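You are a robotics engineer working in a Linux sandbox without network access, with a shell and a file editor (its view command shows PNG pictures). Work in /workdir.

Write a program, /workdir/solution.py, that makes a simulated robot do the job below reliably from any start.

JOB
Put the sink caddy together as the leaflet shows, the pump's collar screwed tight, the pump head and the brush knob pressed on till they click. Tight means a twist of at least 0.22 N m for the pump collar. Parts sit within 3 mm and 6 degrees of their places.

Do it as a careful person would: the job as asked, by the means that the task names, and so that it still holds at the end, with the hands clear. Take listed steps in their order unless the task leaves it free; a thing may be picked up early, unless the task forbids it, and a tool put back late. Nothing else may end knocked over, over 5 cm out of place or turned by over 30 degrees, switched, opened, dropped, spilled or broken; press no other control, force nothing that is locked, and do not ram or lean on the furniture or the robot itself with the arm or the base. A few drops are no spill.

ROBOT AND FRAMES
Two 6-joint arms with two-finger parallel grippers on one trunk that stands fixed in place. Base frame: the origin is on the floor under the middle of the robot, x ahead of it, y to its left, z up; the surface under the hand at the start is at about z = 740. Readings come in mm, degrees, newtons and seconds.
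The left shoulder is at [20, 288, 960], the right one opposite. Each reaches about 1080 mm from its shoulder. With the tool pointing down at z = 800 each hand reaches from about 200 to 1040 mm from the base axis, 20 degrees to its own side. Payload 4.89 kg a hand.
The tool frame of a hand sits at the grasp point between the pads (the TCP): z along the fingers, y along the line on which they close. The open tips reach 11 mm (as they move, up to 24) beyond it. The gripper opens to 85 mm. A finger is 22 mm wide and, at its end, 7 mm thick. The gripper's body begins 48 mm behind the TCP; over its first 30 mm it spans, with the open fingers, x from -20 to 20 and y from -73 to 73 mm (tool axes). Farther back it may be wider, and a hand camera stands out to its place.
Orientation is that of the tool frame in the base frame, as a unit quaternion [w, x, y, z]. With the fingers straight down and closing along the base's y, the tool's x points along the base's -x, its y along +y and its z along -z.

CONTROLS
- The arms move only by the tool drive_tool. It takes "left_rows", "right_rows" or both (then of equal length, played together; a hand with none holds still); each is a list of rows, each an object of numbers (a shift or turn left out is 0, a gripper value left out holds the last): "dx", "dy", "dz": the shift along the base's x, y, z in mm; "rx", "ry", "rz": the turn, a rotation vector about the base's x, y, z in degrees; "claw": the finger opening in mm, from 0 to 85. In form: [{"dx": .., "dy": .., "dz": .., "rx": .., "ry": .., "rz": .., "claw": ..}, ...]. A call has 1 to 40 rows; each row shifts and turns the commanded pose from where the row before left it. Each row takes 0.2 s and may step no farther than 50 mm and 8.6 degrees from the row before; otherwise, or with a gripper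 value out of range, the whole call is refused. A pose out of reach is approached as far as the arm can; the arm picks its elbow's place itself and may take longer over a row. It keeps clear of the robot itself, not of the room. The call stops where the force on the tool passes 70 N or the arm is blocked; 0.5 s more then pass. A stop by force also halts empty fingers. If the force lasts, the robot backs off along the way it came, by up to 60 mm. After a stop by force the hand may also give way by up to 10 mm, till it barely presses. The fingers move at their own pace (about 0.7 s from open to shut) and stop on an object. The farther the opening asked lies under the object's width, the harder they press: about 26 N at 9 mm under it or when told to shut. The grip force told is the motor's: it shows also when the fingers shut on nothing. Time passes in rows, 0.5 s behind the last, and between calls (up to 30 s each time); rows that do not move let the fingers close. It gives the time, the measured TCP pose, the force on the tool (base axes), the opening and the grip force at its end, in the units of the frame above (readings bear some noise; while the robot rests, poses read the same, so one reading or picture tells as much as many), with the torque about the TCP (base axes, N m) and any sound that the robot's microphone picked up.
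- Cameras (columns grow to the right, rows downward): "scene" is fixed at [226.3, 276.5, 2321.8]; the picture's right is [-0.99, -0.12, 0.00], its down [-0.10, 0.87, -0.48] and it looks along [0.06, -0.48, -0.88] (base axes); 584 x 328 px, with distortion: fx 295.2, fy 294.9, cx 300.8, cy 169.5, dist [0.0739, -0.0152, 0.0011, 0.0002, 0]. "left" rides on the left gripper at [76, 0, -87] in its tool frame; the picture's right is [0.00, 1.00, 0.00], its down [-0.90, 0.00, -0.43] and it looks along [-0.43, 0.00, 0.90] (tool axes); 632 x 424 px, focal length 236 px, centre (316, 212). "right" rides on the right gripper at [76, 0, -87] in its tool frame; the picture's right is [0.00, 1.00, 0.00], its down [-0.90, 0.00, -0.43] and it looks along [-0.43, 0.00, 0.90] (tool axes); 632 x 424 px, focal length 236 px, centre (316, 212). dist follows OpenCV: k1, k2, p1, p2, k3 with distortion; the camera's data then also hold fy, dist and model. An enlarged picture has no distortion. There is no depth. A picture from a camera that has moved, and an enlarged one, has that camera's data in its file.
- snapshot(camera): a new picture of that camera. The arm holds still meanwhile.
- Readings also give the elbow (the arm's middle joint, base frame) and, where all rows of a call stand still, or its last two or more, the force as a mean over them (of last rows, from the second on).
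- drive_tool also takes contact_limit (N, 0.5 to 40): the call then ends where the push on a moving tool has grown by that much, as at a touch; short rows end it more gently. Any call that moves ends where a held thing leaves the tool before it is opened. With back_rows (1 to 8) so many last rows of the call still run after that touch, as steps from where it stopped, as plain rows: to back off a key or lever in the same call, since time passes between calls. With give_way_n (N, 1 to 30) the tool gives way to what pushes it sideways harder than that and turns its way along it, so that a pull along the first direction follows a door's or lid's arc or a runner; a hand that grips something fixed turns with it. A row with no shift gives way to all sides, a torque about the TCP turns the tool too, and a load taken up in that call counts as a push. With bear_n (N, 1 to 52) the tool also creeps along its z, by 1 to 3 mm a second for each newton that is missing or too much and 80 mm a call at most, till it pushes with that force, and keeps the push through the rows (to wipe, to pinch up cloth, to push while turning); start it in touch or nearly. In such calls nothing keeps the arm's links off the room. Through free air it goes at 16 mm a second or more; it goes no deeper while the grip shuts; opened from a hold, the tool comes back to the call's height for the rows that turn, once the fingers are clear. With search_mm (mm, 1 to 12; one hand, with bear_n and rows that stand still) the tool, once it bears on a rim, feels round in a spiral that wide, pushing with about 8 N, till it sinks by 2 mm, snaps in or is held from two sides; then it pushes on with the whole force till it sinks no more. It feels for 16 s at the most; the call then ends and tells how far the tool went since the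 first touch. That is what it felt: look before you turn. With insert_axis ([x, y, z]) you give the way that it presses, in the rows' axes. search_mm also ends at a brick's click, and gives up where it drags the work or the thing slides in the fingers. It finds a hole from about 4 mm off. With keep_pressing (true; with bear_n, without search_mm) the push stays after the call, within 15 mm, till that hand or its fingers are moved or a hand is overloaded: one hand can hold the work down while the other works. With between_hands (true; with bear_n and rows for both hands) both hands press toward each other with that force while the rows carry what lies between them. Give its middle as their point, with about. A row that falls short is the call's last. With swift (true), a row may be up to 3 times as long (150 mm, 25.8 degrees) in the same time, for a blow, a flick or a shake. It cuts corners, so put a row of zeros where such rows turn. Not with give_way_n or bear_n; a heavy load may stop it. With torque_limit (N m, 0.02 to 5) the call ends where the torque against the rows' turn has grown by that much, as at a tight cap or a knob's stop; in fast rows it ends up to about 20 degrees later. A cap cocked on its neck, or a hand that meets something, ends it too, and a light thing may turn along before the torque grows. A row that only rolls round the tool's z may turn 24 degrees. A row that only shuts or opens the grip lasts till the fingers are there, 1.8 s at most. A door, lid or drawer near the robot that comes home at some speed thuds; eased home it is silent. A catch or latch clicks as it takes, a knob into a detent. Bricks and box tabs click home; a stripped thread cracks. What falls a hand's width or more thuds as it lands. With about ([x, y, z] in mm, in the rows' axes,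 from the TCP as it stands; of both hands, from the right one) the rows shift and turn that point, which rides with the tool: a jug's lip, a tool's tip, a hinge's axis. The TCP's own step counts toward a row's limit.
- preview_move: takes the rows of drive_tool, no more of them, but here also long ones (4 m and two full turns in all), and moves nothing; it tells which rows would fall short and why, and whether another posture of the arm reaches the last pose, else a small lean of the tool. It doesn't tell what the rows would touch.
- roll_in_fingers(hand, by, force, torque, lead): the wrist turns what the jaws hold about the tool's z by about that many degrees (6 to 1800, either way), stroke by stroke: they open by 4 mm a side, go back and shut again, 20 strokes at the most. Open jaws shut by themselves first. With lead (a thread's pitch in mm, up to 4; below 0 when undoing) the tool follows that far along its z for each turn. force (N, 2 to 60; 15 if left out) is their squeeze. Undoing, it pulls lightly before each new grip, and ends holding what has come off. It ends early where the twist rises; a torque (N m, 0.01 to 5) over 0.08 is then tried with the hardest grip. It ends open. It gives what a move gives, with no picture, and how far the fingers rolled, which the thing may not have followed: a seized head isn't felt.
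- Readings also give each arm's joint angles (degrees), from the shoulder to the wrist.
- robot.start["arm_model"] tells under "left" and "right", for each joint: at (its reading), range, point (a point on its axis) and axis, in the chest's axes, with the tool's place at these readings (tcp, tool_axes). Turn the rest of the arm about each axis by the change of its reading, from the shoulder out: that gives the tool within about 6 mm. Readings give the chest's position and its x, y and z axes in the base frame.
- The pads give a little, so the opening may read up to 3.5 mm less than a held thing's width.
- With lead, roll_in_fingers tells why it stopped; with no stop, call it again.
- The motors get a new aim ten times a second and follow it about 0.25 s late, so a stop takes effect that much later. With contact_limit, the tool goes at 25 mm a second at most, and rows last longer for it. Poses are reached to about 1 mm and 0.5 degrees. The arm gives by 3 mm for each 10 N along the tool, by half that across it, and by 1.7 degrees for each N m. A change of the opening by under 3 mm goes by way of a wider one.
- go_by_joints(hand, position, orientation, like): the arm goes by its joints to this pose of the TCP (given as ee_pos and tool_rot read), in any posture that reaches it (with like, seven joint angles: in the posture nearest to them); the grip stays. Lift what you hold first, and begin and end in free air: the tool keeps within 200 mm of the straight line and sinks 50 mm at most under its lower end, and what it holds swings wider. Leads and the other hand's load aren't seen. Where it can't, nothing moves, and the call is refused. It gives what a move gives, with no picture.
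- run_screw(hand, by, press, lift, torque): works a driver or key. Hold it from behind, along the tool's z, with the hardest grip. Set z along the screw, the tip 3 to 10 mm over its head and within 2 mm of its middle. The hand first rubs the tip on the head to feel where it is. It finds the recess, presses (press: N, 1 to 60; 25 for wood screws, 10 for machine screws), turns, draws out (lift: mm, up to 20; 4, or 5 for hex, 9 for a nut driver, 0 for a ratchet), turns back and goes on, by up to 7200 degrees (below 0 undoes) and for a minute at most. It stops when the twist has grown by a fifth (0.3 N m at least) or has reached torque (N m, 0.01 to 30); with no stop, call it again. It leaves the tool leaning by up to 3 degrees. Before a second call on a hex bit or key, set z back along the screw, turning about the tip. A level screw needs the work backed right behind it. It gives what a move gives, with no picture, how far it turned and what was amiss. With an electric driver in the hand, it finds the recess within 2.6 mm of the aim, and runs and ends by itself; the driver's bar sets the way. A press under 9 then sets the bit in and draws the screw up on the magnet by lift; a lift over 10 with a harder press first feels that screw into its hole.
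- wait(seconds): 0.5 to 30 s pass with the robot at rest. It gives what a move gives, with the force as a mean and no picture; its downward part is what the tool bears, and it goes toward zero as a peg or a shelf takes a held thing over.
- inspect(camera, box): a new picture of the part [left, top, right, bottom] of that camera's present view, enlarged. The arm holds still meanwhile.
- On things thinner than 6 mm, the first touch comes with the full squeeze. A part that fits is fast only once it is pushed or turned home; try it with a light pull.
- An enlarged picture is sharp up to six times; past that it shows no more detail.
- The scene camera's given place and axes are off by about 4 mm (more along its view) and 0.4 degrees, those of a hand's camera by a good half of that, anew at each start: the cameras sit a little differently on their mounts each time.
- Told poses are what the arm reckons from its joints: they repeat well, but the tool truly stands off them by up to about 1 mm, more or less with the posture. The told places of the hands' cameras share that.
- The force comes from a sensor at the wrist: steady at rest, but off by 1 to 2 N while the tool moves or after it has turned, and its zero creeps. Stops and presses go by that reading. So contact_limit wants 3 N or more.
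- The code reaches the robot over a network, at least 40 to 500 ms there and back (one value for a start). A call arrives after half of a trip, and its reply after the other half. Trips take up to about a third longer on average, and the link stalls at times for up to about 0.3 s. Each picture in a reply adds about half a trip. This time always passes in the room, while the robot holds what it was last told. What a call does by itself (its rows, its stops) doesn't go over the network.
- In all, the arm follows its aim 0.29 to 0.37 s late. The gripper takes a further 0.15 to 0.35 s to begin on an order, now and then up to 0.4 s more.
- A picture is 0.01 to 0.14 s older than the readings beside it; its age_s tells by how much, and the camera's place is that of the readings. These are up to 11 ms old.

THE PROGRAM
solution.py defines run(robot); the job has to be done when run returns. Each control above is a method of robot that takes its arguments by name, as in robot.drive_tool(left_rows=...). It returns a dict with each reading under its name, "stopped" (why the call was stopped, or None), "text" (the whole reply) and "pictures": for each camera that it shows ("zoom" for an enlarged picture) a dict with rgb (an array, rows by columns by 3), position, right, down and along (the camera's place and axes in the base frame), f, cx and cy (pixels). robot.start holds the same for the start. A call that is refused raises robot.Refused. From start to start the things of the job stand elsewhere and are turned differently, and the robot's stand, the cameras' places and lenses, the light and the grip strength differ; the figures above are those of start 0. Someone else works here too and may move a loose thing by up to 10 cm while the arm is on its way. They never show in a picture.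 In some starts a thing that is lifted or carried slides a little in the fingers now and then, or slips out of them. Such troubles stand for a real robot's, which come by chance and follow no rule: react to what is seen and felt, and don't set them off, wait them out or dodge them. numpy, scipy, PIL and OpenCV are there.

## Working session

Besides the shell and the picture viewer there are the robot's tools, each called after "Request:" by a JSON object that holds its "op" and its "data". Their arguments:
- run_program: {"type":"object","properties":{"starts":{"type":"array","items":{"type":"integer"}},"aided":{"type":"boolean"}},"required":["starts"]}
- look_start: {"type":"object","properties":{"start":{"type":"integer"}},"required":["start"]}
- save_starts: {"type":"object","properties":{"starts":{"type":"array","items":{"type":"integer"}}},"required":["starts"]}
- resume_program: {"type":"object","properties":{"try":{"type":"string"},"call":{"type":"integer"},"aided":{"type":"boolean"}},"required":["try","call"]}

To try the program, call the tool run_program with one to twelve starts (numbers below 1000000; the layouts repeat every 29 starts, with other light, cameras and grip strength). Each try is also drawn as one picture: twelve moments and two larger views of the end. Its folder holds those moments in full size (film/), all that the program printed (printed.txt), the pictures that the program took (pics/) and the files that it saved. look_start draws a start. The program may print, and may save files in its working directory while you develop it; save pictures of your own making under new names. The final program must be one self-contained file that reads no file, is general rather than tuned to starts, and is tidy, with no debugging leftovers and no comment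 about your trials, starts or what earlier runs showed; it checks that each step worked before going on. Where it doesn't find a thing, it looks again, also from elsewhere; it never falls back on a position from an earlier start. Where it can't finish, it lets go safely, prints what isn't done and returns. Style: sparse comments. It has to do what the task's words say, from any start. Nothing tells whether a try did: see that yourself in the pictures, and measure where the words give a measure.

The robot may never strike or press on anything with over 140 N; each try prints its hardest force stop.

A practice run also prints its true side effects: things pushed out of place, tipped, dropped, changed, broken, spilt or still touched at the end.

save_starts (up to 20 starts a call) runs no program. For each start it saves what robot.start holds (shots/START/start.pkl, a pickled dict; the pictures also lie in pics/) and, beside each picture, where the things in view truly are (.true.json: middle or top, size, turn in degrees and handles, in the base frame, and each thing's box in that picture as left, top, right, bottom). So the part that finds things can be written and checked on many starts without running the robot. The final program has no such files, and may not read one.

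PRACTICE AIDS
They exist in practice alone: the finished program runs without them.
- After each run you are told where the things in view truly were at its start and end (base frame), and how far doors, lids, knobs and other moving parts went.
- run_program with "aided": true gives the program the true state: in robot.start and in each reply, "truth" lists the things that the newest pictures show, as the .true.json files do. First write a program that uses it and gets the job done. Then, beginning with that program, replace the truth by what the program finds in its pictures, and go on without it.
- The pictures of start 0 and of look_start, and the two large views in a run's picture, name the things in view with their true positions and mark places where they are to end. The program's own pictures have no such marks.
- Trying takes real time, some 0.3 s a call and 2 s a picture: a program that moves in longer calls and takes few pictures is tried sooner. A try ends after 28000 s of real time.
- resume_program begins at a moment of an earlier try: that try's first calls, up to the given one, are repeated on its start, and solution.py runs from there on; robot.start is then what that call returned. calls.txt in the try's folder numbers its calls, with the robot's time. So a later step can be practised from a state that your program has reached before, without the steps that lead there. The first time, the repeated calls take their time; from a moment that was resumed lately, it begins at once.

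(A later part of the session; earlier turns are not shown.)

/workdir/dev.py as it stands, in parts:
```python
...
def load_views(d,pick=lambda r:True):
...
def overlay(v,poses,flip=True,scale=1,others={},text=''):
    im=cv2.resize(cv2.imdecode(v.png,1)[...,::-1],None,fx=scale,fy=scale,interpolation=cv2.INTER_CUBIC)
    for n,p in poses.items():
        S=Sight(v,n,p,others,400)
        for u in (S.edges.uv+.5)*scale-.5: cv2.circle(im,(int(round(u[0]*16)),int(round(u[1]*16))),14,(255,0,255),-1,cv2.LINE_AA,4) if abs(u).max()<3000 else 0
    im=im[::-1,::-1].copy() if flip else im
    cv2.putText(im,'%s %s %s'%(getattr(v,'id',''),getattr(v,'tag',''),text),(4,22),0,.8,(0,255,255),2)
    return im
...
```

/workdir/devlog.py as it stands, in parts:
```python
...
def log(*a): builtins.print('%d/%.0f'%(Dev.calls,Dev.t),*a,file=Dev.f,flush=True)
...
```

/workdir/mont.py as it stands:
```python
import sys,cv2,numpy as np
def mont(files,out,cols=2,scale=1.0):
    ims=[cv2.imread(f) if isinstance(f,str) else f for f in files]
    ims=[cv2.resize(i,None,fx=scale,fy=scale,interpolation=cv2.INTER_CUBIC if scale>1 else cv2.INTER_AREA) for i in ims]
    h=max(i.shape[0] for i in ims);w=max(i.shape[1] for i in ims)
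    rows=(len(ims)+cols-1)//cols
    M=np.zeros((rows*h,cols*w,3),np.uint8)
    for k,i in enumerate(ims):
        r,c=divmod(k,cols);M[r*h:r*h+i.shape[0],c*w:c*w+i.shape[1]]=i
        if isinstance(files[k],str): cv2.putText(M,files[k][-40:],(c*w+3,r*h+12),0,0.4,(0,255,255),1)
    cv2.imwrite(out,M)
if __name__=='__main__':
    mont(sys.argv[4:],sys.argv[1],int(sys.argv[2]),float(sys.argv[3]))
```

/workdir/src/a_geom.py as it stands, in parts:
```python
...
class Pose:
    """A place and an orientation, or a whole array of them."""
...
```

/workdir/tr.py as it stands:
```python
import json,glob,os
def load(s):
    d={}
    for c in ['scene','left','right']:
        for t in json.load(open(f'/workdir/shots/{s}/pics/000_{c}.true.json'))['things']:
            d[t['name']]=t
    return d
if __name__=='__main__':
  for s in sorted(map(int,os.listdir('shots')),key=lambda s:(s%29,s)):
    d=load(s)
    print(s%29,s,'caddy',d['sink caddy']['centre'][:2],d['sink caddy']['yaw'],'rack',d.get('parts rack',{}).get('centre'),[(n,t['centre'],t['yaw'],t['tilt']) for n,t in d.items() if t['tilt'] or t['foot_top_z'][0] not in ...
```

```bash
cd /workdir && cat src/g_scene.py src/g_scene2.py src/h_plan.py
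```

```text
# ---------------------------------------------------------------- what stands where

CELL, ROOMY = 8.0, 30.0
GROUND = np.stack(np.meshgrid(np.arange(0, 1500, CELL), np.arange(-1000, 1000, CELL), TABLE, indexing='ij'), -1)[:, :, 0]


def filled_hull(cells):
    mask = np.zeros(GROUND.shape[:2], np.uint8)
    return cv2.fillConvexPoly(mask, cv2.convexHull(np.int32(cells[:, ::-1])), 1) > 0


def distance_to(mask):
    return np.minimum(cv2.distanceTransform(np.uint8(~mask), cv2.DIST_L2, cv2.DIST_MASK_PRECISE), 999) * CELL


def cell_of(P, grid):
    index = np.rint((P - GROUND[0, 0]) / CELL).astype(int)[..., :grid.ndim]
    return grid[tuple(np.moveaxis(np.clip(index, 0, np.array(grid.shape) - 1), -1, 0))]


class Scene:
    def __init__(self):
        self.poses = {}
        self.inland = self.field = self.cluttered = None

    def bare(self, view):
        """At half size, the pixels that show the table or a known part."""
        mask = np.uint8(view.likeness('table', view.rgb(view.pixels(2))) > 0.5)
        for name, pose in self.poses.items():
            mask |= view.cover(pose.apply(SHAPES[name].corners))
        return cv2.morphologyEx(mask, cv2.MORPH_OPEN, np.ones((3, 3))) * view.unhidden

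    def map(self, views):
        """Finds the table, and the room that walls and things other than the parts may fill."""
        masks = [self.bare(view) for view in views]

        def seen_through(P):
            return np.any([sample(mask, view.project(P) / 2) > 230 for view, mask in zip(views, masks)], 0)

        free = seen_through(GROUND)
        labels, count = ndimage.label(ndimage.binary_dilation(ndimage.binary_opening(free), iterations=3))
        if not count:
            raise Trouble('no table in sight')
        cells = np.argwhere(free & (labels == np.bincount(labels.ravel())[1:].argmax() + 1))
        table = filled_hull(cells)
        self.inland = distance_to(~table) - distance_to(table)
        self.cluttered = (distance_to(distance_to(free) > 50) < 72) & ~free

        levels = np.arange(0, 400, CELL, np.float32)
        height = np.zeros(table.shape)
        taken = table & ~free
        clear = seen_through(GROUND[taken][:, None] + levels[:, None] * Z)
        height[taken] = np.where(clear.any(1), levels[clear.argmax(1)], levels[-1])
        height = np.minimum(height, np.minimum(30 + 2 * distance_to(free), 270))

        own = (np.array([(x, y) for x in (0, 480) for y in (-560, 560)]) - GROUND[0, 0, :2]) / CELL
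        height += np.minimum(0.8 * distance_to(filled_hull(np.r_[cells, own])), 270)
        depths = {a: GROUND[table] @ turn(Z, a) @ X for a in range(-60, 61)}
        square = max(depths, key=lambda a: (depths[a] < depths[a].min() + 2 * CELL).sum())
        for a in {square - 90, square, square + 90} & set(depths):
            height[GROUND @ turn(Z, a) @ X > depths[a].max()] = np.inf
        across = np.stack([distance_to(level < height) for level in levels])
        self.field = np.stack([np.hypot(across[k::-1], levels[:k + 1, None, None]).min(0) - CELL / 2
                               for k in range(len(levels))], -1)

    def gap_to_parts(self, P, radius, ignore=()):
        radius = np.broadcast_to(radius, P.shape[:-1])
        gap = np.full(radius.shape, ROOMY)
        low = P[..., 2] - radius < TABLE + 180 + ROOMY
        P, radius, least = P[low], radius[low], gap[low]
        for name, pose in self.poses.items():
            if name not in ignore:
                corners = pose.apply(SHAPES[name].corners)
                near = np.flatnonzero(P[:, 2] - radius < corners[:, 2].max() + least)
                outside = length(P[near] - np.clip(P[near], corners.min(0), corners.max(0)))
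                near = near[outside - radius[near] < np.maximum(least[near], 0.1)]
                least[near] = np.minimum(least[near], SHAPES[name].distance(pose.local(P[near])) - radius[near])
        gap[low] = least
        return gap

    def gap(self, P, radius, ignore=()):
        """The room between balls and everything else, up to ROOMY."""
        fixed = np.minimum(P[..., 2] - TABLE, cell_of(P, self.field))
        return np.minimum(fixed - radius, self.gap_to_parts(P, radius, ignore))

    def open_ground(self, ignore):
        """For each cell of the table, how far the nearest thing or edge is."""
        room = np.minimum(self.inland - 25, self.field[..., 0])
        for name, pose in self.poses.items():
            if name != ignore:
                outline_cells = (pose.apply(SHAPES[name].corners) - GROUND[0, 0])[:, :2] / CELL
                room = np.minimum(room, distance_to(filled_hull(np.rint(outline_cells))))
        return room


def resting(name, R, middle, level=TABLE):
    """The pose in which a part, so turned, rests on that level with its middle over the given point."""
    shape = SHAPES[name]
    p = middle - R @ shape.bulk
    return Pose((p[0], p[1], level - (shape.corners @ R[2]).min()), R)


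def best_views(views, name, pose, others):
    """Up to four views that show a place well, and from different sides."""
    P, chosen = pose.apply(thinned(SHAPES[name].skin, 12)), []
    value = {view: in_sight(view, P, name, others).mean() / length(view.camera.p - pose.p) for view in views}
    while len(chosen) < 4 and max(value.values()) > 1 / 1500:
        chosen.append(max(value, key=value.get))
        for view in views:
            value[view] *= min(angle(view.camera.p - pose.p, chosen[-1].camera.p - pose.p) / 30, 1)
    return chosen


def colour_evidence(view, name, others):
    """At half size: where a picture has the part's colour, and where it shows neither the hand nor another part."""
    rgb, valid = view.rgb(view.pixels(2)), view.unhidden.copy()
    for other, pose in others.items():
        inside = view.cover(pose.apply(SHAPES[other].corners)) > 0
        if inside.any():
            valid[inside] = valid[inside] * (1 - view.likeness(other, rgb[inside]))
    return cv2.merge([np.uint8(view.likeness(name, rgb) * valid), valid])


def sightings(scene, name, views):
    """Fits of a part to the spots that have its colour, in rounds from the usual ways to rest to the odd ones."""
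    shape, step = SHAPES[name], STEPS.get(name)
    others = {other: pose for other, pose in scene.poses.items() if other != name}
    evidence = [colour_evidence(view, name, others) for view in views]
    table, kit = GROUND[scene.inland > 0], np.mean([(780, 0, TABLE)] + [pose.p for pose in others.values()], 0)
    axes = [np.arange(table[:, k].min(), table[:, k].max(), 4) for k in (0, 1)]
    for rise, tilt in product((0, 22, 10, 34), step.rests if step else [0]):
        extent = np.ptp(shape.corners @ turn(Y, tilt).T, axis=0)
        P = lattice(*axes, TABLE + rise + 0.7 * extent[2]).reshape(len(axes[0]), -1, 3)
        sums = sum(np.float32(sample(image, view.project(P) / 2)) for view, image in zip(views, evidence))
        value = sums[..., 0] / (sums[..., 1] + 200) * (scene.gap_to_parts(P, 2, [name]) > 0)
        value -= ndimage.grey_opening(value, int(extent[:2].min() / 2.6) + 4)
        value *= np.where(cell_of(P, scene.cluttered) & (name != 'rack'), 0.2 if step else 0.6, 1)
        value = ndimage.gaussian_filter(value, np.sqrt(extent[0] * extent[1]) / 14) * (cell_of(P, scene.inland) > 12)
        value /= 1 + (length(P - kit) / 480) ** 6
        if rise:
            value *= scene.gap_to_parts(P * [1, 1, 0] + (TABLE + rise - 6) * Z, 0, [name]) < min(shape.radius, 25)
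        peaks = (value == ndimage.maximum_filter(value, 5)) & (value > 0.04)
        period = 360 if tilt % 180 or not step else step.period
        reach, loose = 3 + shape.radius / 4, 1.0 * (rise > 0)
        spread = reach, reach, 0.5 + 6 * loose, 0, (2 + 16 * loose) * (tilt % 180 > 0), 17 * (period > 0)
        found = []
        for spot in P[peaks][np.argsort(-value[peaks])[:7]]:
            guesses = [resting(name, turn(Z, yaw) @ turn(Y, tilt), spot, TABLE + rise)
                       for yaw in range(0, period or 1, 30)]
            quality, pose = fit(name, guesses, best_views(views, name, guesses[0], others), others, spread)
            if np.quantile(scene.gap_to_parts(pose.apply(shape.skin), 0, [name]), 0.15) > -2:
                found.append((quality - max(length(pose.p - kit) - 550, 0) / 1000, pose))
                if found[-1][0] > 0.62:
                    break
        yield found


# ---------------------------------------------------------------- planning

# Places on a pad that may take a part: offset from its middle, distance from its tip, cost.
PAD_SPOTS = ((0, 12, 0), (0, 7, 0.2), (0, 3.6, 1), (7, 3.4, 1.6), (-7, 3.4, 1.6))
SPARE_OPENINGS = ((22, 0), (13, 0.15), (7, 0.8))
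RELEASE, HOVER, STAND_OFF, ALOFT = 8, 15, 60, TABLE + 145


def opened(grasp, width, spare):
    balls = hand_balls(round(min(width + spare, OPEN)))
    return grasp.apply(balls[:, :3]), balls


@lru_cache(None)
def grasps_of(name):
    """Tool poses in the part's frame, their widths and their costs."""
    shape, found = SHAPES[name], []
    for (level, width, across), pitch, (x, bite, cost) in product(STEPS[name].holds, range(-165, 181, 15), PAD_SPOTS):
        R = turn(Z, across - 90) @ turn(Y, pitch) @ DOWN
        grasp = Pose(level * Z - R @ (x, 0, tip_reach(width) - bite), R)
        P, balls = opened(grasp, width, 0)
        shut = shape.distance(P) - balls[:, 3] - balls[:, 4] + 1.6
        P, balls = opened(stack([grasp.back(d) for d in (0, 12, 24)]), width, RELEASE)
        if min(shut.min(), (shape.distance(P) - balls[:, 3] - balls[:, 4]).min()) > 0:
            found.append((grasp, width, cost + 0.3 * STEPS[name].holds.index((level, width, across)) ** 0.5))
    grasps, widths, costs = zip(*found)
    return stack(grasps), np.array(widths), np.array(costs)


def levelled(pose):
    """The pose of a round part, spun about its axis so that its y axis is level."""
    return Pose(pose.p, turn(Z, heading(pose.axis)) @ turn(Y, angle(pose.axis, Z)))


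def alike(name, pose):
    """All poses in which the part looks as it does in this one."""
    step = STEPS[name]
    turns = [Pose(R=turn(Z, a)) for a in range(0, 360, step.period or 15)]
    if step.reversible:
        turns += [Pose(SHAPES[name].height * Z, turn(Y, 180)) @ spin for spin in turns]
    return (pose if step.period else levelled(pose)) @ stack(turns)


def crowding(gap, comfort):
    return np.where(gap < 0, np.inf, np.maximum(1 - gap / comfort, 0) ** 2)


class Reach:
    """For each grasp of a part in one pose: what it costs an arm, and with which tool pose and opening."""

    def __init__(self, scene, arm, name, pose, seat=False, ignore=()):
        step = STEPS[name]
        grasps, widths, costs = grasps_of(name)
        self.arm, self.pose = arm, pose
        parts = alike(name, pose)
        tools = parts[None] @ grasps[:, None]
        rise = step.entry + HOVER if seat else 50
        lifts = np.array([0, 6, 12, 20, 30, 38, 46, 70, rise] if seat else [0, 15])
        lifts = lifts[lifts <= rise]
        left, roll, _ = arm.posture(tools)
        left = np.min([left, arm.posture(tools + rise * Z)[0], arm.posture(tools.back(STAND_OFF))[0]], 0)
        tilt, askew = angle(tools.axis, -Z), abs(tools.R[..., 2, 1])
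        cost = (tilt / 35) ** 2 + (roll / 200) ** 2 + 4 * askew + crowding(left, 25) + costs[:, None] / 2
        cost[(tilt > 67) | (askew > 0.55)] = np.inf
        spare, drop = np.zeros(cost.shape), np.zeros(cost.shape)

        def gap(poses, opening):
            return scene.gap(*arm.balls(poses, min(opening, OPEN)), (name, *ignore))

        for width in set(widths):
            at = np.isfinite(cost) & (widths == width)[:, None]
            if at.any():
                tool, first = tools[at], np.flatnonzero(lifts <= (step.drop if seat else 0))
                shut = np.array([gap(tool + lift * Z, width).min(1) for lift in lifts])
                shut = np.minimum.accumulate(shut[::-1])[::-1][first]
                prices = 1.5 * crowding(shut, 4) + lifts[first, None] / 25
                drop[at], cost[at] = lifts[prices.argmin(0)], cost[at] + prices.min(0)
                at &= np.isfinite(cost)
            if at.any():
                tool = tools[at] + drop[at][:, None] * Z
                way = stack([tool.back(d) for d in (0, 15, 35, STAND_OFF)])
                choices = np.array([(RELEASE, 0)] if seat else SPARE_OPENINGS)
                gaps = np.array([gap(way, width + extra).min(0) for extra in choices[:, 0]])
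                prices = crowding(gaps.min(2), 4) + crowding(gaps[..., PAD_BALLS:].min(2), 12) + choices[:, 1:]
                spare[at], cost[at] = choices[prices.argmin(0), 0], cost[at] + prices.min(0)
        best = np.arange(len(cost)), cost.argmin(1)
        self.cost, self.tool, self.part = cost[best], tools[best], parts[best[1]]
        self.opening, self.drop, self.width = np.minimum(widths + spare[best], OPEN), drop[best], widths


def cheapest(starts, goals):
    """The best pair of reaches of one arm with a common grasp: cost, start, goal and grasp."""
    pairs = [((a.cost + b.cost).min(), a, b, (a.cost + b.cost).argmin())
             for a in starts for b in goals if a.arm is b.arm]
    return min(pairs, key=lambda pair: pair[0], default=(np.inf,))


def free_spots(scene, arms, name):
    room = scene.open_ground(name) - SHAPES[name].radius
    far = [length((GROUND * arm.mirror - ARM_BASE)[..., :2]) for arm in arms]
    spots = []
    for distance in (np.maximum(*far), *far):
        value = np.minimum(room, 70) - np.maximum(distance - 800, 0) / 3 - length(GROUND - scene.poses[name].p) / 40
        spots.append(GROUND.reshape(-1, 3)[np.where(room > 10, value, -np.inf).argmax()])
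        room = np.where(length(GROUND - spots[-1]) < 60, 0, room)
    return spots


def plan_transfer(scene, arms, name, seat, pickers):
    """The next carry that brings a part to its seat: straight there, or first to a free spot on the table."""
    step = STEPS[name]
    starts = [Reach(scene, arm, name, scene.poses[name]) for arm in pickers]
    goals = [Reach(scene, arm, name, seat, True) for arm in arms]
    direct = cheapest(starts, goals)
    if direct[0] < 8 or not any(np.isfinite(start.cost).any() for start in starts):
        return direct
    spots, stops, best = free_spots(scene, arms, name), [], direct
    for tilt in step.rests[:2]:
        yaws = range(0, 360 if tilt else step.period or 1, 45)
        for spot, yaw in product(spots, yaws):
            pose = resting(name, turn(Z, yaw) @ turn(Y, tilt), spot)
            stops.append(([Reach(scene, arm, name, pose) for arm in arms], 4 if tilt else 1))
        onward = [cheapest(stop, goals)[0] + price for stop, price in stops]
        onward = [min([cost] + [cheapest(stop, later)[0] + price + rest for (later, _), rest in zip(stops, onward)])
                  for (stop, price), cost in zip(stops, onward)]
        for (stop, _), rest in zip(stops, onward):
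            cost, *carry = cheapest(starts, stop)
            if cost + rest < best[0]:
                best = cost + rest, *carry
        if np.isfinite(best[0]):
            break
    return best


def clearance(scene, arm, tools):
    gap = scene.gap(*arm.balls(tools, arm.opening)).min(-1)
    if arm.holding:
        gap = np.minimum(gap, scene.gap((tools @ arm.in_hand).apply(thinned(SHAPES[arm.holding].skin, 90)), 0).min(-1))
    return gap


def plan_route(scene, arm, goal):
    """Poses that lead the tool to the goal, rising over what is in the way."""
    line = arm.between(arm.pose, goal, 14)
    lifts = np.arange(-216, 330, 12)
    zero = np.flatnonzero(lifts == 0)[0]
    tools = line[:, None] + lifts[:, None] * Z
    left = arm.posture(tools)[0]
    comfort = 14 if arm.holding else 28
    straight = clearance(scene, arm, line)
    if left[:, zero].min() > -6 and straight.min() >= min(comfort, straight[0], straight[-1]) - 0.5:
        if length((goal.p - arm.pose.p)[:2]) < 70 or (not arm.holding and line.p[:, 2].min() > ALOFT - 10):
            return line[1:]
    z = tools.p[..., 2]
    usable = (left > -6) & (z > TABLE) & (z < TABLE + 380)
    gap = np.full(z.shape, -100.0)
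    gap[usable] = clearance(scene, arm, tools[usable])
    cost = 4 * np.maximum(1 - gap / comfort, 0) ** 2
    cost += (z - TABLE) / 300 if arm.holding else np.maximum(ALOFT - z, 0) / 60
    least = np.full((len(line), 1), 3.0)
    least[:2], least[-2:] = min(3, straight[0] - 1), min(3, straight[-1] - 1)
    least[0] = min(3, straight[0] - 1)
    cost = np.where(gap < least, 1e6, cost + 0.15)

    total, came = np.where(lifts == 0, 0, np.inf), []
    for column in cost:
        climb = np.cumsum(column)
        ways = total[:, None] + abs(climb - column / 2 - (climb - column / 2)[:, None]) + (column + column[:, None]) / 2
        came.append(ways.argmin(0))
        total = ways.min(0)
    if total[zero] >= 1e6:
        return None
    route, level = [], zero
    for k in reversed(range(len(line))):
        route.append(tools[k, level])
        if came[k][level] != level:
            level = came[k][level]
            route.append(tools[k, level])
    return route[-2::-1]


def viewpoints(scene, arm, name, earlier):
    """Tool poses from which the hand's camera sees a part, from another side than in the earlier views."""
    P = scene.poses[name].apply(thinned(SHAPES[name].skin, 40))
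    middle = (P.min(0) + P.max(0)) / 2
    outward = heading(middle - ARM_BASE * arm.mirror)
    leans = (0, 0), (20, 0), (38, 0), (25, 60), (25, -60)
    turns = [arm.pose.R] + [turn(Z, outward + side) @ turn(Y, -lean) @ turn(Z, roll - side) @ DOWN
                            for (lean, side), roll in product(leans, (0, -55, 55, -110, 110, 160))]
    offsets = lattice((0, 42, 84), (0, -58, 58), 1.1 * SHAPES[name].radius + np.array([37, 62, 97, 132, 182, 252]))
    tools = stack([Pose(middle - R @ offset, R) for R in turns for offset in offsets])
    tools = tools[(arm.posture(tools)[0] > 2) & (tools.p[:, 2] < TABLE + 360)]
    cost = 2 * crowding(clearance(scene, arm, tools) - 8, 20)
    tools, cost = tools[np.isfinite(cost)], cost[np.isfinite(cost)]

    P = thinned(P[scene.gap_to_parts(P, 0, [name]) >= min(1, scene.gap_to_parts(P, 0, [name]).max())], 14)
    eyes, local = tools.apply(CAMERA.p), tools.local(P).reshape(-1, 3)
    q = CAMERA.local(local)
    hidden = hand_hides(local, arm.opening) | (abs(q[:, :2]) * FOCAL > 0.46 * PICTURE * q[:, 2:]).any(1)
    rays = P[:, None] + unit(eyes[:, None] - P)[:, :, None] * np.geomspace(5, 150, 14)[:, None]
    hidden = hidden.reshape(-1, len(P)) | (scene.gap_to_parts(rays, 0, [name]) < 0).any(2)

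    sight = eyes - middle
    turning = np.degrees(np.arccos(np.clip((np.einsum('nij,ij->n', tools.R, arm.pose.R) - 1) / 2, -1, 1)))
    cost += 6 * hidden.mean(1) + length(sight) / 120 + ((angle(sight, Z) - 30) / 20) ** 2
    cost += length(tools.p - arm.pose.p) / 400 + turning / 90 + np.maximum(ALOFT - tools.p[:, 2], 0) / 25
    for view in earlier:
        cost += np.maximum(32 - angle(sight, view.camera.p - middle), 0) / 6
    return tools[np.argsort(cost)[:6]]
```

```bash
cd /workdir && cat devlog.py dev.py
```

```text
import pickle, time, resource, builtins
cv2.setNumThreads(1)
NAMES={'sink caddy':'caddy','parts rack':'rack','soap bottle':'bottle','neck seal':'seal','pump barrel':'barrel','pump spring':'spring','pump piston':'piston','pump collar':'collar','pump head':'head','brush cup':'cup','brush head':'brush','brush knob':'knob','drain grid':'grid','sponge fin':'fin'}
class Dev:
    truth={}; n=0; f=open('log.txt','w'); vf=open('views.pkl','wb'); ff=open('fits.pkl','wb'); t=0; calls=0; t0=time.time(); fresh=(); tag='survey'
def log(*a): builtins.print('%d/%.0f'%(Dev.calls,Dev.t),*a,file=Dev.f,flush=True)
def print(*a): log('PRINT',*a)
np.set_printoptions(precision=1,suppress=True,linewidth=200)
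def true_pose(n):
    t=Dev.truth[n]; R=turn(Z,t['yaw'])@turn(Y,t['tilt'])
    return Pose(np.array(t['centre'])-R@SHAPES[n].middle,R)
def err(n,p):
    if n not in Dev.truth or p is None: return ''
    t=Dev.truth[n]; return 'err%s %s tilt %s'%('' if n in Dev.fresh else '(old)',p.apply(SHAPES[n].middle)-t['centre'],t['tilt'])+(' dyaw %.0f'%wrap(p.yaw-t['yaw'],STEPS[n].period) if n in STEPS and STEPS[n].period else '')
def ps(p): return 'None' if p is None else '%s t%.0f y%.0f'%(p.p-TABLE*Z,angle(p.axis,Z),p.yaw)
class Spy:
    def __init__(s,robot): s.r=robot; s.start=robot.start; s.Refused=robot.Refused; s.take(robot.start)
    def take(s,r):
        Dev.t=r.get('time_s',Dev.t)
        if r.get('pictures'):
            new={NAMES[t['name']]:t for t in r.get('truth') or [] if t['name'] in NAMES}
            Dev.truth={**Dev.truth,**new}; Dev.fresh=tuple(new)
        return r
    def __getattr__(s,k):
        def call(**a):
            Dev.calls+=1
            r=s.take(getattr(s.r,k)(**a))
            if r.get('heard') or (r.get('stopped') and 'asked' not in r['stopped']): log('  !',r.get('heard'),str(r.get('stopped'))[:90])
            return r
        return call
def pp(p): return (np.array(p.p),np.array(p.R))
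def hook(owner,name,after=None,before=None):
    f=getattr(owner,name) if owner else globals()[name]
    def g(*a,**k):
        if before: before(*a,**k)
        r=f(*a,**k)
        if after: after(r,*a,**k)
        return r
    setattr(owner,name,g) if owner else globals().__setitem__(name,g)
def _v(v,arm,pic):
    v.id=Dev.n; Dev.n+=1
    pickle.dump(dict(png=cv2.imencode('.png',np.ascontiguousarray(pic['rgb']))[1],f=v.f,cx=pic['cx'],cy=pic['cy'],tool=pp(v.tool),camera=pp(v.camera),opening=v.opening,side=arm.side,truth=Dev.truth,fresh=Dev.fresh,call=Dev.calls,held={arm.holding:pp(v.tool@arm.in_hand)} if arm.holding else {},tag=Dev.tag,poses={n:pp(p) for n,p in Dev.job.poses.items()}),Dev.vf); Dev.vf.flush()
def rec(kind,n,views,q,p): pickle.dump((kind,n,[v.id for v in views],q,pp(p)),Dev.ff); Dev.ff.flush(); return 'v%s q%.2f'%(','.join(str(v.id) for v in views),q)
hook(Arm,'view',_v)
hook(Job,'__init__',lambda r,j,*a:setattr(Dev,'job',j))
hook(Job,'survey',lambda r,j,*a:log('survey',len(r),[round(float(a.calibration),2) for a in j.arms]),lambda j,*a:setattr(Dev,'tag','survey'))
hook(Job,'look',None,lambda j,n,*a:setattr(Dev,'tag',n))
hook(Job,'look_at_held',None,lambda j,*a:setattr(Dev,'tag','held '+j.arm.holding))
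hook(Job,'find',lambda p,j,n,v:log(' find',n,ps(p),err(n,p)))
hook(Job,'advance',None,lambda j,n:log('==',n))
def _pick(j,n,s,g): Dev.tag='pre '+n; log(' pick',n,j.arm.side,'tilt %.0f w%.0f open%.0f cost %.1f'%(angle(s.tool[g].axis,-Z),s.width[g],s.opening[g],s.cost[g]))
hook(Job,'pick',None,_pick)
hook(Arm,'grip',lambda r,a,n,w:n!='collar' and abs(a.opening-w)>1 and log(' grip',a.opening))
hook(None,'track',lambda r,n,p,vs,o:log(' track',n,rec('track',n,vs,*r),ps(r[1]),err(n,r[1])))
hook(None,'track_held',lambda r,n,p,v,*a:log(' held',n,rec('held',n,[v],*r),'d',(r[1].p-p.p)@v.tool.R,'r',rotvec(r[1].R@p.R.T)@v.tool.R,err(n,r[1])))
hook(None,'refine',lambda r,*a:setattr(Dev,'last',r))
_ss=Job.shift_seen
def _shift(j,n,v):
    try: return _ss(j,n,v)
    finally: log(' seen',n,rec('seen',n,[v],*Dev.last),Dev.last[1].p-j.poses[n].p)
Job.shift_seen=_shift
def _feel(r,a,pose,force,*x):
    if r or a.holding: log('  feel',force,r,'left',a.pose.p-pose.p,'F',a.force,'foot %.1f'%((a.pose@a.in_hand).p[2]-TABLE) if a.holding else '')
hook(Arm,'feel',_feel)
def _fo(r,a,poses,*x,**k):
    if 'torque_limit' in k and (r or Dev.verbose): log('  turn',len(poses),r,'F',a.force,'M %.2f'%a.moment[2],'z %.1f'%a.pose.p[2])
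Dev.verbose=False
hook(Arm,'follow',_fo)
_t=Job.tighten
def _tighten(j,*a):
    M=[]; rd=j.arm.read
    j.arm.read=lambda r:(rd(r),M.append(round(100*j.arm.moment[2])))
    try: r=_t(j,*a)
    finally: del j.arm.read
    log('  tighten',r,*M); return r
Job.tighten=_tighten
hook(Job,'check',lambda r,j,n:log(' check',n,'OK' if r else 'BAD',j.poses[n].p-j.seat(n).p if n in j.poses else None))
_run=run
def run(robot):
    robot=Spy(robot)
    try: _run(robot)
    except BaseException:
        import traceback; log('CRASH',traceback.format_exc()[-900:]); raise
    finally: log('END real %.0f cpu %.0f MB %.0f views %d'%(time.time()-Dev.t0,time.process_time(),resource.getrusage(0).ru_maxrss/1024,Dev.n))
import glob,pickle,json,sys,os,time
for f in sorted(glob.glob('/workdir/src/*.py')): exec(compile(open(f).read(),f,'exec'))
exec(open('/workdir/truthpose.py').read())
from mont import mont
from tr import load
np.set_printoptions(precision=2,suppress=True,linewidth=200)
MOUNTS=pickle.load(open('/workdir/mounts.pkl','rb'))
def tp(t,n):
    R=turn(Z,t['yaw'])@turn(Y,t['tilt']); return Pose(np.array(t['centre'])-R@SHAPES[n].middle,R)
def records(d):
    if os.path.exists(d+'/data.pkl'): return pickle.load(open(d+'/data.pkl','rb'))['views']
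    out=[]; f=open(d+'/views.pkl','rb')
    while True:
        try: out.append(pickle.load(f))
        except Exception: return out
def load_views(d,pick=lambda r:True):
    out=[]; tint={'left':[],'right':[]}; R=records(d)
    last={r['side']:Pose(*r['tool']).inv()@Pose(*r['camera']) for r in R}
    for i,r in enumerate(R):
        r['id']=i; side=r['side']
        if not pick(r) and (r['tag']!='survey' or len(tint[side])>4): continue
        tool=Pose(*r['tool']); m=Pose(*MOUNTS[d,side][1:]) if (d,side) in MOUNTS else last[side]
        v=View(dict(rgb=cv2.imdecode(r['png'],1),f=r['f'],cx=r['cx'],cy=r['cy']),tool,m,r['opening'],np.median(tint[side],0) if tint[side] else None)
        if r['tag']=='survey' and v.table_tint is not None: tint[side].append(v.table_tint)
        if not pick(r): continue
        v.png=r['png']; v.id=i; v.tag=r['tag']; v.side=side; v.truth=r['truth']; v.fresh=r['fresh']; v.call=r['call']; v.held={n:Pose(*p) for n,p in r['held'].items()}; out.append(v)
    return out
def overlay(v,poses,flip=True,scale=1,others={},text=''):
    im=cv2.resize(cv2.imdecode(v.png,1)[...,::-1],None,fx=scale,fy=scale,interpolation=cv2.INTER_CUBIC)
    for n,p in poses.items():
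        S=Sight(v,n,p,others,400)
        for u in (S.edges.uv+.5)*scale-.5: cv2.circle(im,(int(round(u[0]*16)),int(round(u[1]*16))),14,(255,0,255),-1,cv2.LINE_AA,4) if abs(u).max()<3000 else 0
    im=im[::-1,::-1].copy() if flip else im
    cv2.putText(im,'%s %s %s'%(getattr(v,'id',''),getattr(v,'tag',''),text),(4,22),0,.8,(0,255,255),2)
    return im
DATA=[d for d in sorted(glob.glob('runs/02[56]*')) if os.path.exists(d+'/data.pkl')]
```

```bash
cd /workdir && cat > lg.sh <<'E'
#!/bin/sh
# lg.sh dir [from-pattern] [count]
grep -v " find " $1/log.txt | sed 's/  */ /g; s/\[ /[/g; s/ \]/]/g; s/ tilt 0$//; s/ tilt 0 / /' | cut -c1-${W:-130} | sed -n "/${2:-.}/,\$p" | head -${3:-60}
E
chmod +x lg.sh; for s in 116 117; do echo "--- $s"; ./lg.sh runs/027_start$s "== head" 45; done
```

```text
--- 116
383/804 == head
389/827 track piston v76,77 q0.87 [697.7 -148.5 116.] t0 y-30 err [-0.3 -0.5 0.]
393/833 track head v78,79 q0.76 [782.9 -245.2 -0.4] t0 y176 err [-0.2 0.3 -0.4] dyaw 0
393/833 pick head right w26 open48 cost 0.5
396/841 seen head v80 q0.78 [0. -0.3 -0.]
407/860 held head v81 q0.78 d [-0.3 -0. -0.1] r [0. -0. 0.3] err [-0.1 -0.1 -0.8] dyaw -0
409/865 held head v82 q0.72 d [-0.1 0. -0.] r [0. -0. -0.2] err [0.4 -0.1 -0.2] dyaw 0
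409/865 seen piston v82 q0.00 [0. 0. 0.]
409/865 PRINT head: the piston has moved
412/873 held head v83 q0.76 d [-0.8 0.2 1.1] r [-1.2 -1.2 10.] err [-1.2 -1.3 -0.5] tilt 4 dyaw 0
417/881 feel 4 True left [0.2 0.2 1.1] F [0.2 0.6 0.4] foot -0.9
460/954 survey 24 [0.93, 0.94]
460/954 == head
465/971 track piston v108,109 q0.88 [697.6 -148.4 116.2] t0 y-30 err [-0.4 -0.4 0.2]
469/977 track head v110,111 q0.76 [782.5 -244.3 0.1] t0 y176 err [-0.6 0.1 0.1] dyaw 0
469/977 pick head right w26 open48 cost 0.5
472/984 seen head v112 q0.77 [0.1 -0.2 -0.]
484/1005 held head v113 q0.78 d [-0.2 0. -0.] r [0. -0. 0.3] err [-0.7 -0.1 0.] dyaw -0
486/1010 held head v114 q0.70 d [-0. 0. 0.] r [0. -0. -0.1] err [-1. 0.1 -0.6] dyaw 0
486/1010 seen piston v114 q0.00 [0. 0. 0.]
486/1010 PRINT head: the piston has moved
489/1018 held head v115 q0.78 d [-0. -0. 0.] r [0. -0. 0.1] err [-0.8 -0.2 -0.3] tilt 1 dyaw 0
494/1026 feel 4 False left [0.7 -0.3 1.4] F [-0.5 0.1 2.9] foot -0.0
537/1099 survey 24 [0.93, 0.94]
537/1099 == head
542/1116 track piston v140,141 q0.87 [697.9 -148.5 116.] t0 y-30 err [-0.1 -0.5 -0.]
546/1123 track head v142,143 q0.83 [782.9 -244.4 0.6] t0 y176 err [-1.2 0.1 0.6] dyaw 0
546/1123 pick head right w26 open48 cost 0.5
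549/1131 seen head v144 q0.74 [0.2 0.2 -0.]
562/1152 held head v145 q0.83 d [-0.5 -0.1 1.9] r [0.5 2.4 0.1] err [-0.4 -1.3 -1.1] dyaw 0
564/1158 held head v146 q0.85 d [-0. 0. 0.] r [-0. 0. -0.1] err [0.8 -0.7 -1.1] tilt 2 dyaw 0
564/1158 seen piston v146 q0.00 [0. 0. 0.]
564/1158 PRINT head: the piston has moved
567/1166 held head v147 q0.81 d [0. 0. -0.1] r [-0. -0.5 7.5] err [-0.6 -1.3 -1.] tilt 3 dyaw 1
572/1174 feel 4 False left [-0. 0.6 0.3] F [-0.4 0.2 2.8] foot -0.6
615/1246 survey 24 [0.93, 0.94]
615/1246 == head
620/1263 track piston v172,173 q0.90 [697.6 -148.4 115.9] t0 y-30 err [-0.4 -0.4 -0.1]
624/1270 track head v174,175 q0.79 [782.9 -243. -0.] t0 y176 err [-1.1 0.5 -0.] dyaw 1
624/1270 pick head right w26 open48 cost 0.5
627/1277 seen head v176 q0.77 [-0. -0.2 -0.]
640/1298 held head v177 q0.78 d [-0.2 -0. -0.] r [0. -0. 0.1] err [-0.5 0.2 -0.4] dyaw 0
642/1304 held head v178 q0.67 d [-0.1 -0. 0.] r [0. -0. -0.2] err [-0.4 0.3 0.6] dyaw 0
642/1304 seen piston v178 q0.00 [0. 0. 0.]
642/1304 PRINT head: the piston has moved
--- 117
329/696 == head
333/702 track piston v71,72 q0.90 [764.7 37.8 116.2] t0 y-15 err [-0.3 -0.2 0.2]
337/709 track head v73,74 q0.74 [770.5 251.9 0.3] t0 y-3 err [-1.1 0.3 0.3] dyaw -1
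337/709 pick head left w26 open48 cost 0.5
340/715 seen head v75 q0.75 [0.5 -0.3 -0.]
351/735 PRINT head: the fingers missed the head
389/804 survey 21 [0.93, 0.96]
389/804 == head
395/825 track piston v97,98 q0.82 [764.7 37.3 116.] t0 y-15 err [-0.3 -0.7 -0.]
399/832 track head v99,100 q0.75 [737. 213.6 0.5] t0 y-7 err [-0.7 0.2 0.5] dyaw -0
399/832 pick head left w26 open48 cost 0.4
402/838 seen head v101 q0.74 [0.6 -0.3 -0.]
409/850 held head v102 q0.70 d [-0.2 -0. 0.] r [-0. -0. -0.3] err [0.3 0.1 0.5] dyaw 0
411/856 held head v103 q0.73 d [-0.1 0. 0.1] r [0. -0. 0.3] err [-0.2 -0.5 0.6] tilt 1 dyaw -0
411/856 seen piston v103 q0.00 [0. 0. 0.]
411/856 PRINT head: the piston has moved
414/863 held head v104 q0.71 d [-0.1 0.1 0.1] r [0. -0. 0.1] err [0.1 -0.2 0.1] dyaw -0
419/871 feel 4 False left [-0.1 0.3 1.5] F [-0.5 0.5 2.8] foot 0.4
459/943 survey 21 [0.93, 0.96]
459/943 == head
465/963 track piston v126,127 q0.87 [764.7 37.6 115.9] t0 y-15 err [-0.3 -0.4 -0.1]
469/970 track head v128,129 q0.76 [736.4 214.1 -0.3] t0 y-7 err [-0.2 -0.4 -0.3] dyaw 0
469/970 pick head left w26 open48 cost 0.5
472/976 seen head v130 q0.76 [0. -0.1 -0.]
482/993 held head v131 q0.76 d [-0.2 -0. -0.] r [-0. -0. -0.2] err [-0.3 -0.4 0.] dyaw 0
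484/999 held head v132 q0.75 d [-0.1 0. 0.] r [0. -0. 0.] err [0.7 -0.1 -0.] dyaw -0
484/999 seen piston v132 q0.00 [0. 0. 0.]
484/999 PRINT head: the piston has moved
487/1006 held head v133 q0.76 d [-0. -0. 0.] r [-0. -0. 0.] err [-0.3 0.5 0.4] dyaw -0
490/1011 feel 4 False left [0.4 -0.3 1.8] F [-0.1 0.2 3.4] foot -0.0
530/1082 survey 21 [0.93, 0.96]
530/1082 == head
536/1101 track piston v155,156 q0.85 [764.9 37.5 115.6] t0 y-15 err [-0.1 -0.5 -0.4]
540/1108 track head v157,158 q0.72 [736.3 213.6 0.1] t0 y-7 err [-0.5 0.2 0.1] dyaw -0
540/1108 pick head left w26 open48 cost 0.4
543/1114 seen head v159 q0.74 [0.5 -0.1 -0.]
553/1131 held head v160 q0.75 d [0.2 0. 0.1] r [0. -0. 0.2] err [0.1 0.1 -0.] dyaw -1
555/1137 held head v161 q0.79 d [0. -0. 0.1] r [-0. -0. 0.] err [0.3 -0.1 -0.3] dyaw 0
555/1137 seen piston v161 q0.00 [0. 0. 0.]
555/1137 PRINT head: the piston has moved
558/1144 held head v162 q0.74 d [-0. 0. 0.] r [0. -0. -0.] err [0.2 0.2 0.1] dyaw -0
563/1152 feel 4 True left [0.1 0.1 1.3] F [-0.1 -0.5 0.2] foot -0.1
603/1223 survey 21 [0.93, 0.96]
603/1223 == head
609/1242 track piston v184,185 q0.84 [764.7 37.5 115.8] t0 y-15 err [-0.3 -0.5 -0.2]
```

```bash
cd /workdir && echo 118; ./lg.sh runs/027_start118 "== collar" 30; grep "find collar" runs/027_start118/log.txt; echo 130;  ./lg.sh runs/027_start130 "== collar" 45; grep "find collar" runs/027_start130/log.txt; echo 122; ./lg.sh runs/027_start122 "== barrel" 20;  grep -E "find (barrel|rack)" runs/027_start122/log.txt
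```

```text
118
237/499 == collar
244/529 track barrel v67,68 q0.72 [779.8 43.6 28.] t0 y0 err [0.8 0.6 1.]
248/538 track collar v69,70 q0.36 [1052.1 -98.6 18.9] t89 y-93 err [398.8 -118.1 5.1]
248/538 pick collar right tilt 41 w36 open50 cost 5.9
251/548 seen collar v71 q0.27 [-1.2 -2.5 -0.]
251/548 PRINT collar: the collar has moved
291/619 survey 22 [0.97, 0.94]
291/619 == collar
297/643 track barrel v94,95 q0.82 [779.7 43.7 28.3] t0 y0 err [0.7 0.7 1.3]
301/652 track collar v96,97 q0.46 [1055.3 -96.3 14.] t89 y178 err [401. -115.7 0.3]
301/652 PRINT collar: no way to grasp the collar
338/719 survey 22 [0.97, 0.94]
338/719 == collar
338/719 PRINT collar: no way to grasp the collar
375/785 survey 22 [0.97, 0.94]
375/785 == collar
375/785 PRINT collar: no way to grasp the collar
412/850 survey 22 [0.97, 0.94]
412/850 == collar
412/850 PRINT collar: no way to grasp the collar
449/917 survey 22 [0.97, 0.94]
449/917 == collar
449/917 PRINT collar: no way to grasp the collar
486/983 survey 22 [0.97, 0.94]
486/983 == collar
486/983 PRINT collar: no way to grasp the collar
489/994 PRINT not done: collar, head, cup, brush, knob, grid, fin
489/994 END real 1075 cpu 125 MB 272 views 208
39/64  find collar [1047.1 -102.3   18.5] t90 y-97 err [ 394.3 -121.8    4.5] tilt 0
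130
208/480 == collar
215/516 track collar v64,65 q0.68 [923. 89.7 28.6] t180 y180 err [-1. -0.3 0.1]
215/516 pick collar left tilt 45 w36 open58 cost 2.5
218/531 seen collar v66 q0.69 [0. 0.1 -0.]
228/549 held collar v67 q0.88 d [-0.9 -0. 0.7] r [-0.4 1.4 -0.6] err [-1.1 0.2 -1.8]
230/556 held collar v68 q0.31 d [0.2 0.1 0.1] r [-0. 0. -0.] err [0.7 0.7 -1.3] tilt 92
235/565 feel 4 False left [0.3 -0.4 1.2] F [0.6 0.1 2.8] foot 17.9
239/573 == collar
243/583 track barrel v69,70 q0.84 [730.8 -38.9 27.] t0 y-30 err [-0.2 0.1 0.]
247/591 track collar v71,72 q0.43 [633.5 91.1 16.3] t90 y-14 err [0. 1. -2.7] tilt 90
247/591 pick collar left tilt 30 w36 open58 cost 0.8
250/599 seen collar v73 q0.71 [-0.3 -1.1 0.]
260/617 held collar v74 q0.69 d [-0.1 0.1 -0.8] r [0. -0.2 -0.1] err [0.6 0.6 -2.] tilt 90
262/623 held collar v75 q0.67 d [-0.1 0. -0.1] r [-0. 0. 0.] err [1.4 -2.1 -0.8] tilt 179
262/623 seen barrel v75 q0.86 [-0.8 0.6 -0.]
264/628 feel 4 True left [-0.3 -0.1 52.4] F [-0.2 0.3 1.5] foot 165.0
273/646 feel 4 True left [0.4 -0. 18.6] F [0.4 0.2 1.1] foot 131.2
280/658 feel 4 True left [-0.6 -0.1 18.5] F [0.2 -0.3 0.7] foot 131.0
289/672 feel 4 True left [-0.3 0. 18.7] F [0.4 -0.1 1.] foot 131.2
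296/683 feel 4 True left [-0.1 -0.1 18.6] F [0.1 -0.4 0.6] foot 131.1
301/691 feel 4 True left [-0.4 -0. 18.6] F [-0.1 -0.2 1.4] foot 131.1
308/702 feel 4 True left [0.3 0.6 18.6] F [0. -0.5 0.7] foot 131.0
314/712 feel 4 True left [0.1 0. 18.4] F [-0.1 0.1 0.7] foot 130.9
320/721 feel 4 True left [0. 0.1 18.6] F [0. 0. 0.8] foot 131.2
324/728 feel 4 True left [-0.1 -0.3 18.6] F [-0.3 -0.1 1.1] foot 131.2
332/740 feel 4 True left [0.6 -0. 18.6] F [-0.6 -0.5 0.7] foot 131.2
338/750 feel 4 True left [0.3 -0.4 18.5] F [0. -0.5 1.] foot 131.0
347/764 feel 4 True left [0.1 -0.5 18.6] F [0.2 -0.2 0.8] foot 131.1
354/776 feel 4 True left [0.1 -0.1 18.4] F [0.2 0. 0.8] foot 130.9
357/781 feel 4 True left [0. 0.3 18.6] F [0.2 0. 0.8] foot 131.1
363/790 feel 4 True left [0.7 0.1 18.6] F [-0.1 -0.6 0.6] foot 131.1
372/805 feel 4 True left [0.2 0.4 18.6] F [0.6 0. 0.2] foot 131.1
380/818 feel 4 True left [-0. -0.5 18.4] F [0.2 0.1 1.2] foot 130.9
384/824 PRINT collar: the collar does not go in
387/832 held collar v76 q0.79 d [-6.4 0.2 3.6] r [-0.8 -6. -0.2] err [2.8 0.4 -10.8] tilt 94
389/836 feel 4 False left [0.2 -0.3 0.4] F [-0.1 0.5 0.1] foot 15.1
429/915 survey 21 [0.94, 0.94]
429/915 == collar
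429/915 PRINT collar: no way to grasp the collar
465/1012 survey 21 [0.94, 0.94]
465/1012 == collar
465/1012 PRINT collar: no way to grasp the collar
501/1086 survey 21 [0.94, 0.94]
501/1086 == collar
501/1086 PRINT collar: no way to grasp the collar
39/75  find collar [922.9  89.9  28.9] t180 y180 err [-1.1 -0.1  0.4] tilt 0
429/915  find collar [1058.4 -122.5   18.7] t92 y-107 err [ 404.6 -198.1   -0.9] tilt 90
122
105/270 == barrel
112/324 track barrel v37,38 q0.31 [1038.6 -28.5 37.7] t106 y85 err [-28. -122.6 -50.3]
114/332 track barrel v38,39 q0.36 [1044.1 -46.3 20.] t104 y83 err [-24.5 -139.8 -66.7]
114/332 PRINT barrel: no way to grasp the barrel
147/413 survey 19 [0.94, 0.92]
147/413 == barrel
153/468 track barrel v59,60 q0.29 [981.4 -133.5 5.3] t86 y53 err [-35.8 -139. -65.5]
155/474 track barrel v60,61 q0.27 [983.4 -130.6 3.9] t84 y52 err [-32.7 -137.2 -64.4]
155/474 PRINT barrel: the barrel is not where it was
188/554 survey 19 [0.94, 0.92]
188/554 == barrel
194/607 track barrel v81,82 q0.27 [880.1 -261. 7.7] t88 y43 err [-130.6 -271.8 -64.3]
196/612 track barrel v82,83 q0.28 [884.4 -264.9 10.2] t87 y47 err [-126.9 -275.2 -60.7]
196/612 PRINT barrel: the barrel is not where it was
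229/693 survey 19 [0.94, 0.92]
229/693 == barrel
235/745 track barrel v103,104 q0.25 [835.4 -327.4 1.1] t84 y50 err [-176.8 -337.1 -67.5]
237/750 track barrel v104,105 q0.35 [839.9 -332.2 7.3] t88 y55 err [-174.9 -339.5 -64.9]
237/750 PRINT barrel: the barrel is not where it was
270/830 survey 19 [0.94, 0.92]
33/76  find rack [1044.5   86.9    0.1] t0 y-136 err(old) [ 0.5 -0.1  0.1] tilt 0
33/76  find barrel [1040.2  -28.1   45.2] t109 y80 err [ -27.1 -120.9  -45.6] tilt 0
147/413  find barrel [ 979.6 -133.2    5.4] t85 y50 err [ -35.3 -140.6  -64.2] tilt 0
188/554  find barrel [ 881.4 -260.4    6.3] t86 y48 err [-131.1 -269.7  -63.8] tilt 0
229/693  find barrel [ 836.  -324.6    6.8] t87 y50 err [-175.4 -334.8  -64.1] tilt 0
270/830  find barrel [ 996.8 -134.6    2.6] t83 y55 err [ -23.  -138.7  -65.2] tilt 0
```

```bash
cd /workdir && cat t16.py | head -40; cat mont.py; cat > sv.py <<'E'
# sv.py run name id id ... : views with the fits (magenta) that used them
from dev import *
d=glob.glob('runs/'+sys.argv[1]+'*')[0]; ids=[int(a) for a in sys.argv[2:]]
F=[]; f=open(d+'/fits.pkl','rb')
while True:
    try: F.append(pickle.load(f))
    except Exception: break
V=load_views(d,lambda r:r['id'] in ids); ims=[]
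for v in V:
    poses={n:Pose(*p) for k,n,vs,q,p in F if v.id in vs}
    ims.append(overlay(v,poses,text=' '.join('%s%.2f'%(n[:3],q) for k,n,vs,q,p in F if v.id in vs)))
W=int(os.environ.get('W',3)); S=float(os.environ.get('S',0.75))
ims=[cv2.resize(i,(int(632*S),int(424*S)),interpolation=cv2.INTER_AREA) for i in ims]
ims+= [0*ims[0]]*(-len(ims)%W)
cv2.imwrite('o.png',np.vstack([np.hstack(ims[k:k+W]) for k in range(0,len(ims),W)]))
E
export OMP_NUM_THREADS=1; python sv.py 027_start130 64 65 67 68 71 72 74 75 76; cp o.png o1.png; python sv.py 027_start118 69 70 96; cp o.png o2.png;  python sv.py 027_start122 37 38 39; cp o.png o3.png; python sv.py 027_start116 81 82 83; python -c "
import cv2,numpy as np
cv2.imwrite('o2.png',np.vstack([cv2.imread(f) for f in ('o2.png','o3.png','o.png')]))"
```

```text
exec(open('dev.py').read())
REF=pickle.load(open('ref.pkl','rb'))
ims=[]
for a in sys.argv[1:]:
    s,n=a.split(':'); d=[x for x in DATA if x.endswith('t'+s)][0]
    V=load_views(d,lambda r:r['tag']=='survey'); P={k:Pose(*v) for k,v in REF[d].items()}
    sc=Scene(); sc.map(V)
    for k in 'caddy rack fin bottle brush knob grid head seal piston barrel cup collar spring'.split():
        if k==n: break
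        sc.poses[k]=P[k]
        if k=='fin': sc.map(V)
    g=sightings(sc,n,V); F=next(g); F=next(g) if angle(P[n].axis,Z)>5 and n!='barrel' else F; L=g.gi_frame.f_locals; val=L['value']; ax=L['axes']
    im=cv2.applyColorMap(np.uint8(np.clip(val*400,0,255)),cv2.COLORMAP_VIRIDIS); k=min(632/im.shape[1],424/im.shape[0]); im=cv2.resize(im,None,fx=k,fy=k)
    at=lambda c:(int((c[1]-ax[1][0])/4*k),int((c[0]-ax[0][0])/4*k))
    cv2.circle(im,at(P[n].apply(SHAPES[n].middle)),14,(0,0,255),1)
    for q,p in F: cv2.putText(im,'%d'%(q*100),at(p.apply(SHAPES[n].middle)),0,.5,(255,255,255))
    q,p=max(F+next(g),key=lambda e:e[0])
    ims+=[im,overlay(best_views(V,n,p,sc.poses)[0],{n:p},text='%s %.2f'%(a,q)),overlay(best_views(V,n,P[n],sc.poses)[0],{n:P[n]},text='true')]
mont(ims,'view/a.png',3,.62)
import sys,cv2,numpy as np
def mont(files,out,cols=2,scale=1.0):
    ims=[cv2.imread(f) if isinstance(f,str) else f for f in files]
    ims=[cv2.resize(i,None,fx=scale,fy=scale,interpolation=cv2.INTER_CUBIC if scale>1 else cv2.INTER_AREA) for i in ims]
    h=max(i.shape[0] for i in ims);w=max(i.shape[1] for i in ims)
    rows=(len(ims)+cols-1)//cols
    M=np.zeros((rows*h,cols*w,3),np.uint8)
    for k,i in enumerate(ims):
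        r,c=divmod(k,cols);M[r*h:r*h+i.shape[0],c*w:c*w+i.shape[1]]=i
        if isinstance(files[k],str): cv2.putText(M,files[k][-40:],(c*w+3,r*h+12),0,0.4,(0,255,255),1)
    cv2.imwrite(out,M)
if __name__=='__main__':
    mont(sys.argv[4:],sys.argv[1],int(sys.argv[2]),float(sys.argv[3]))
```

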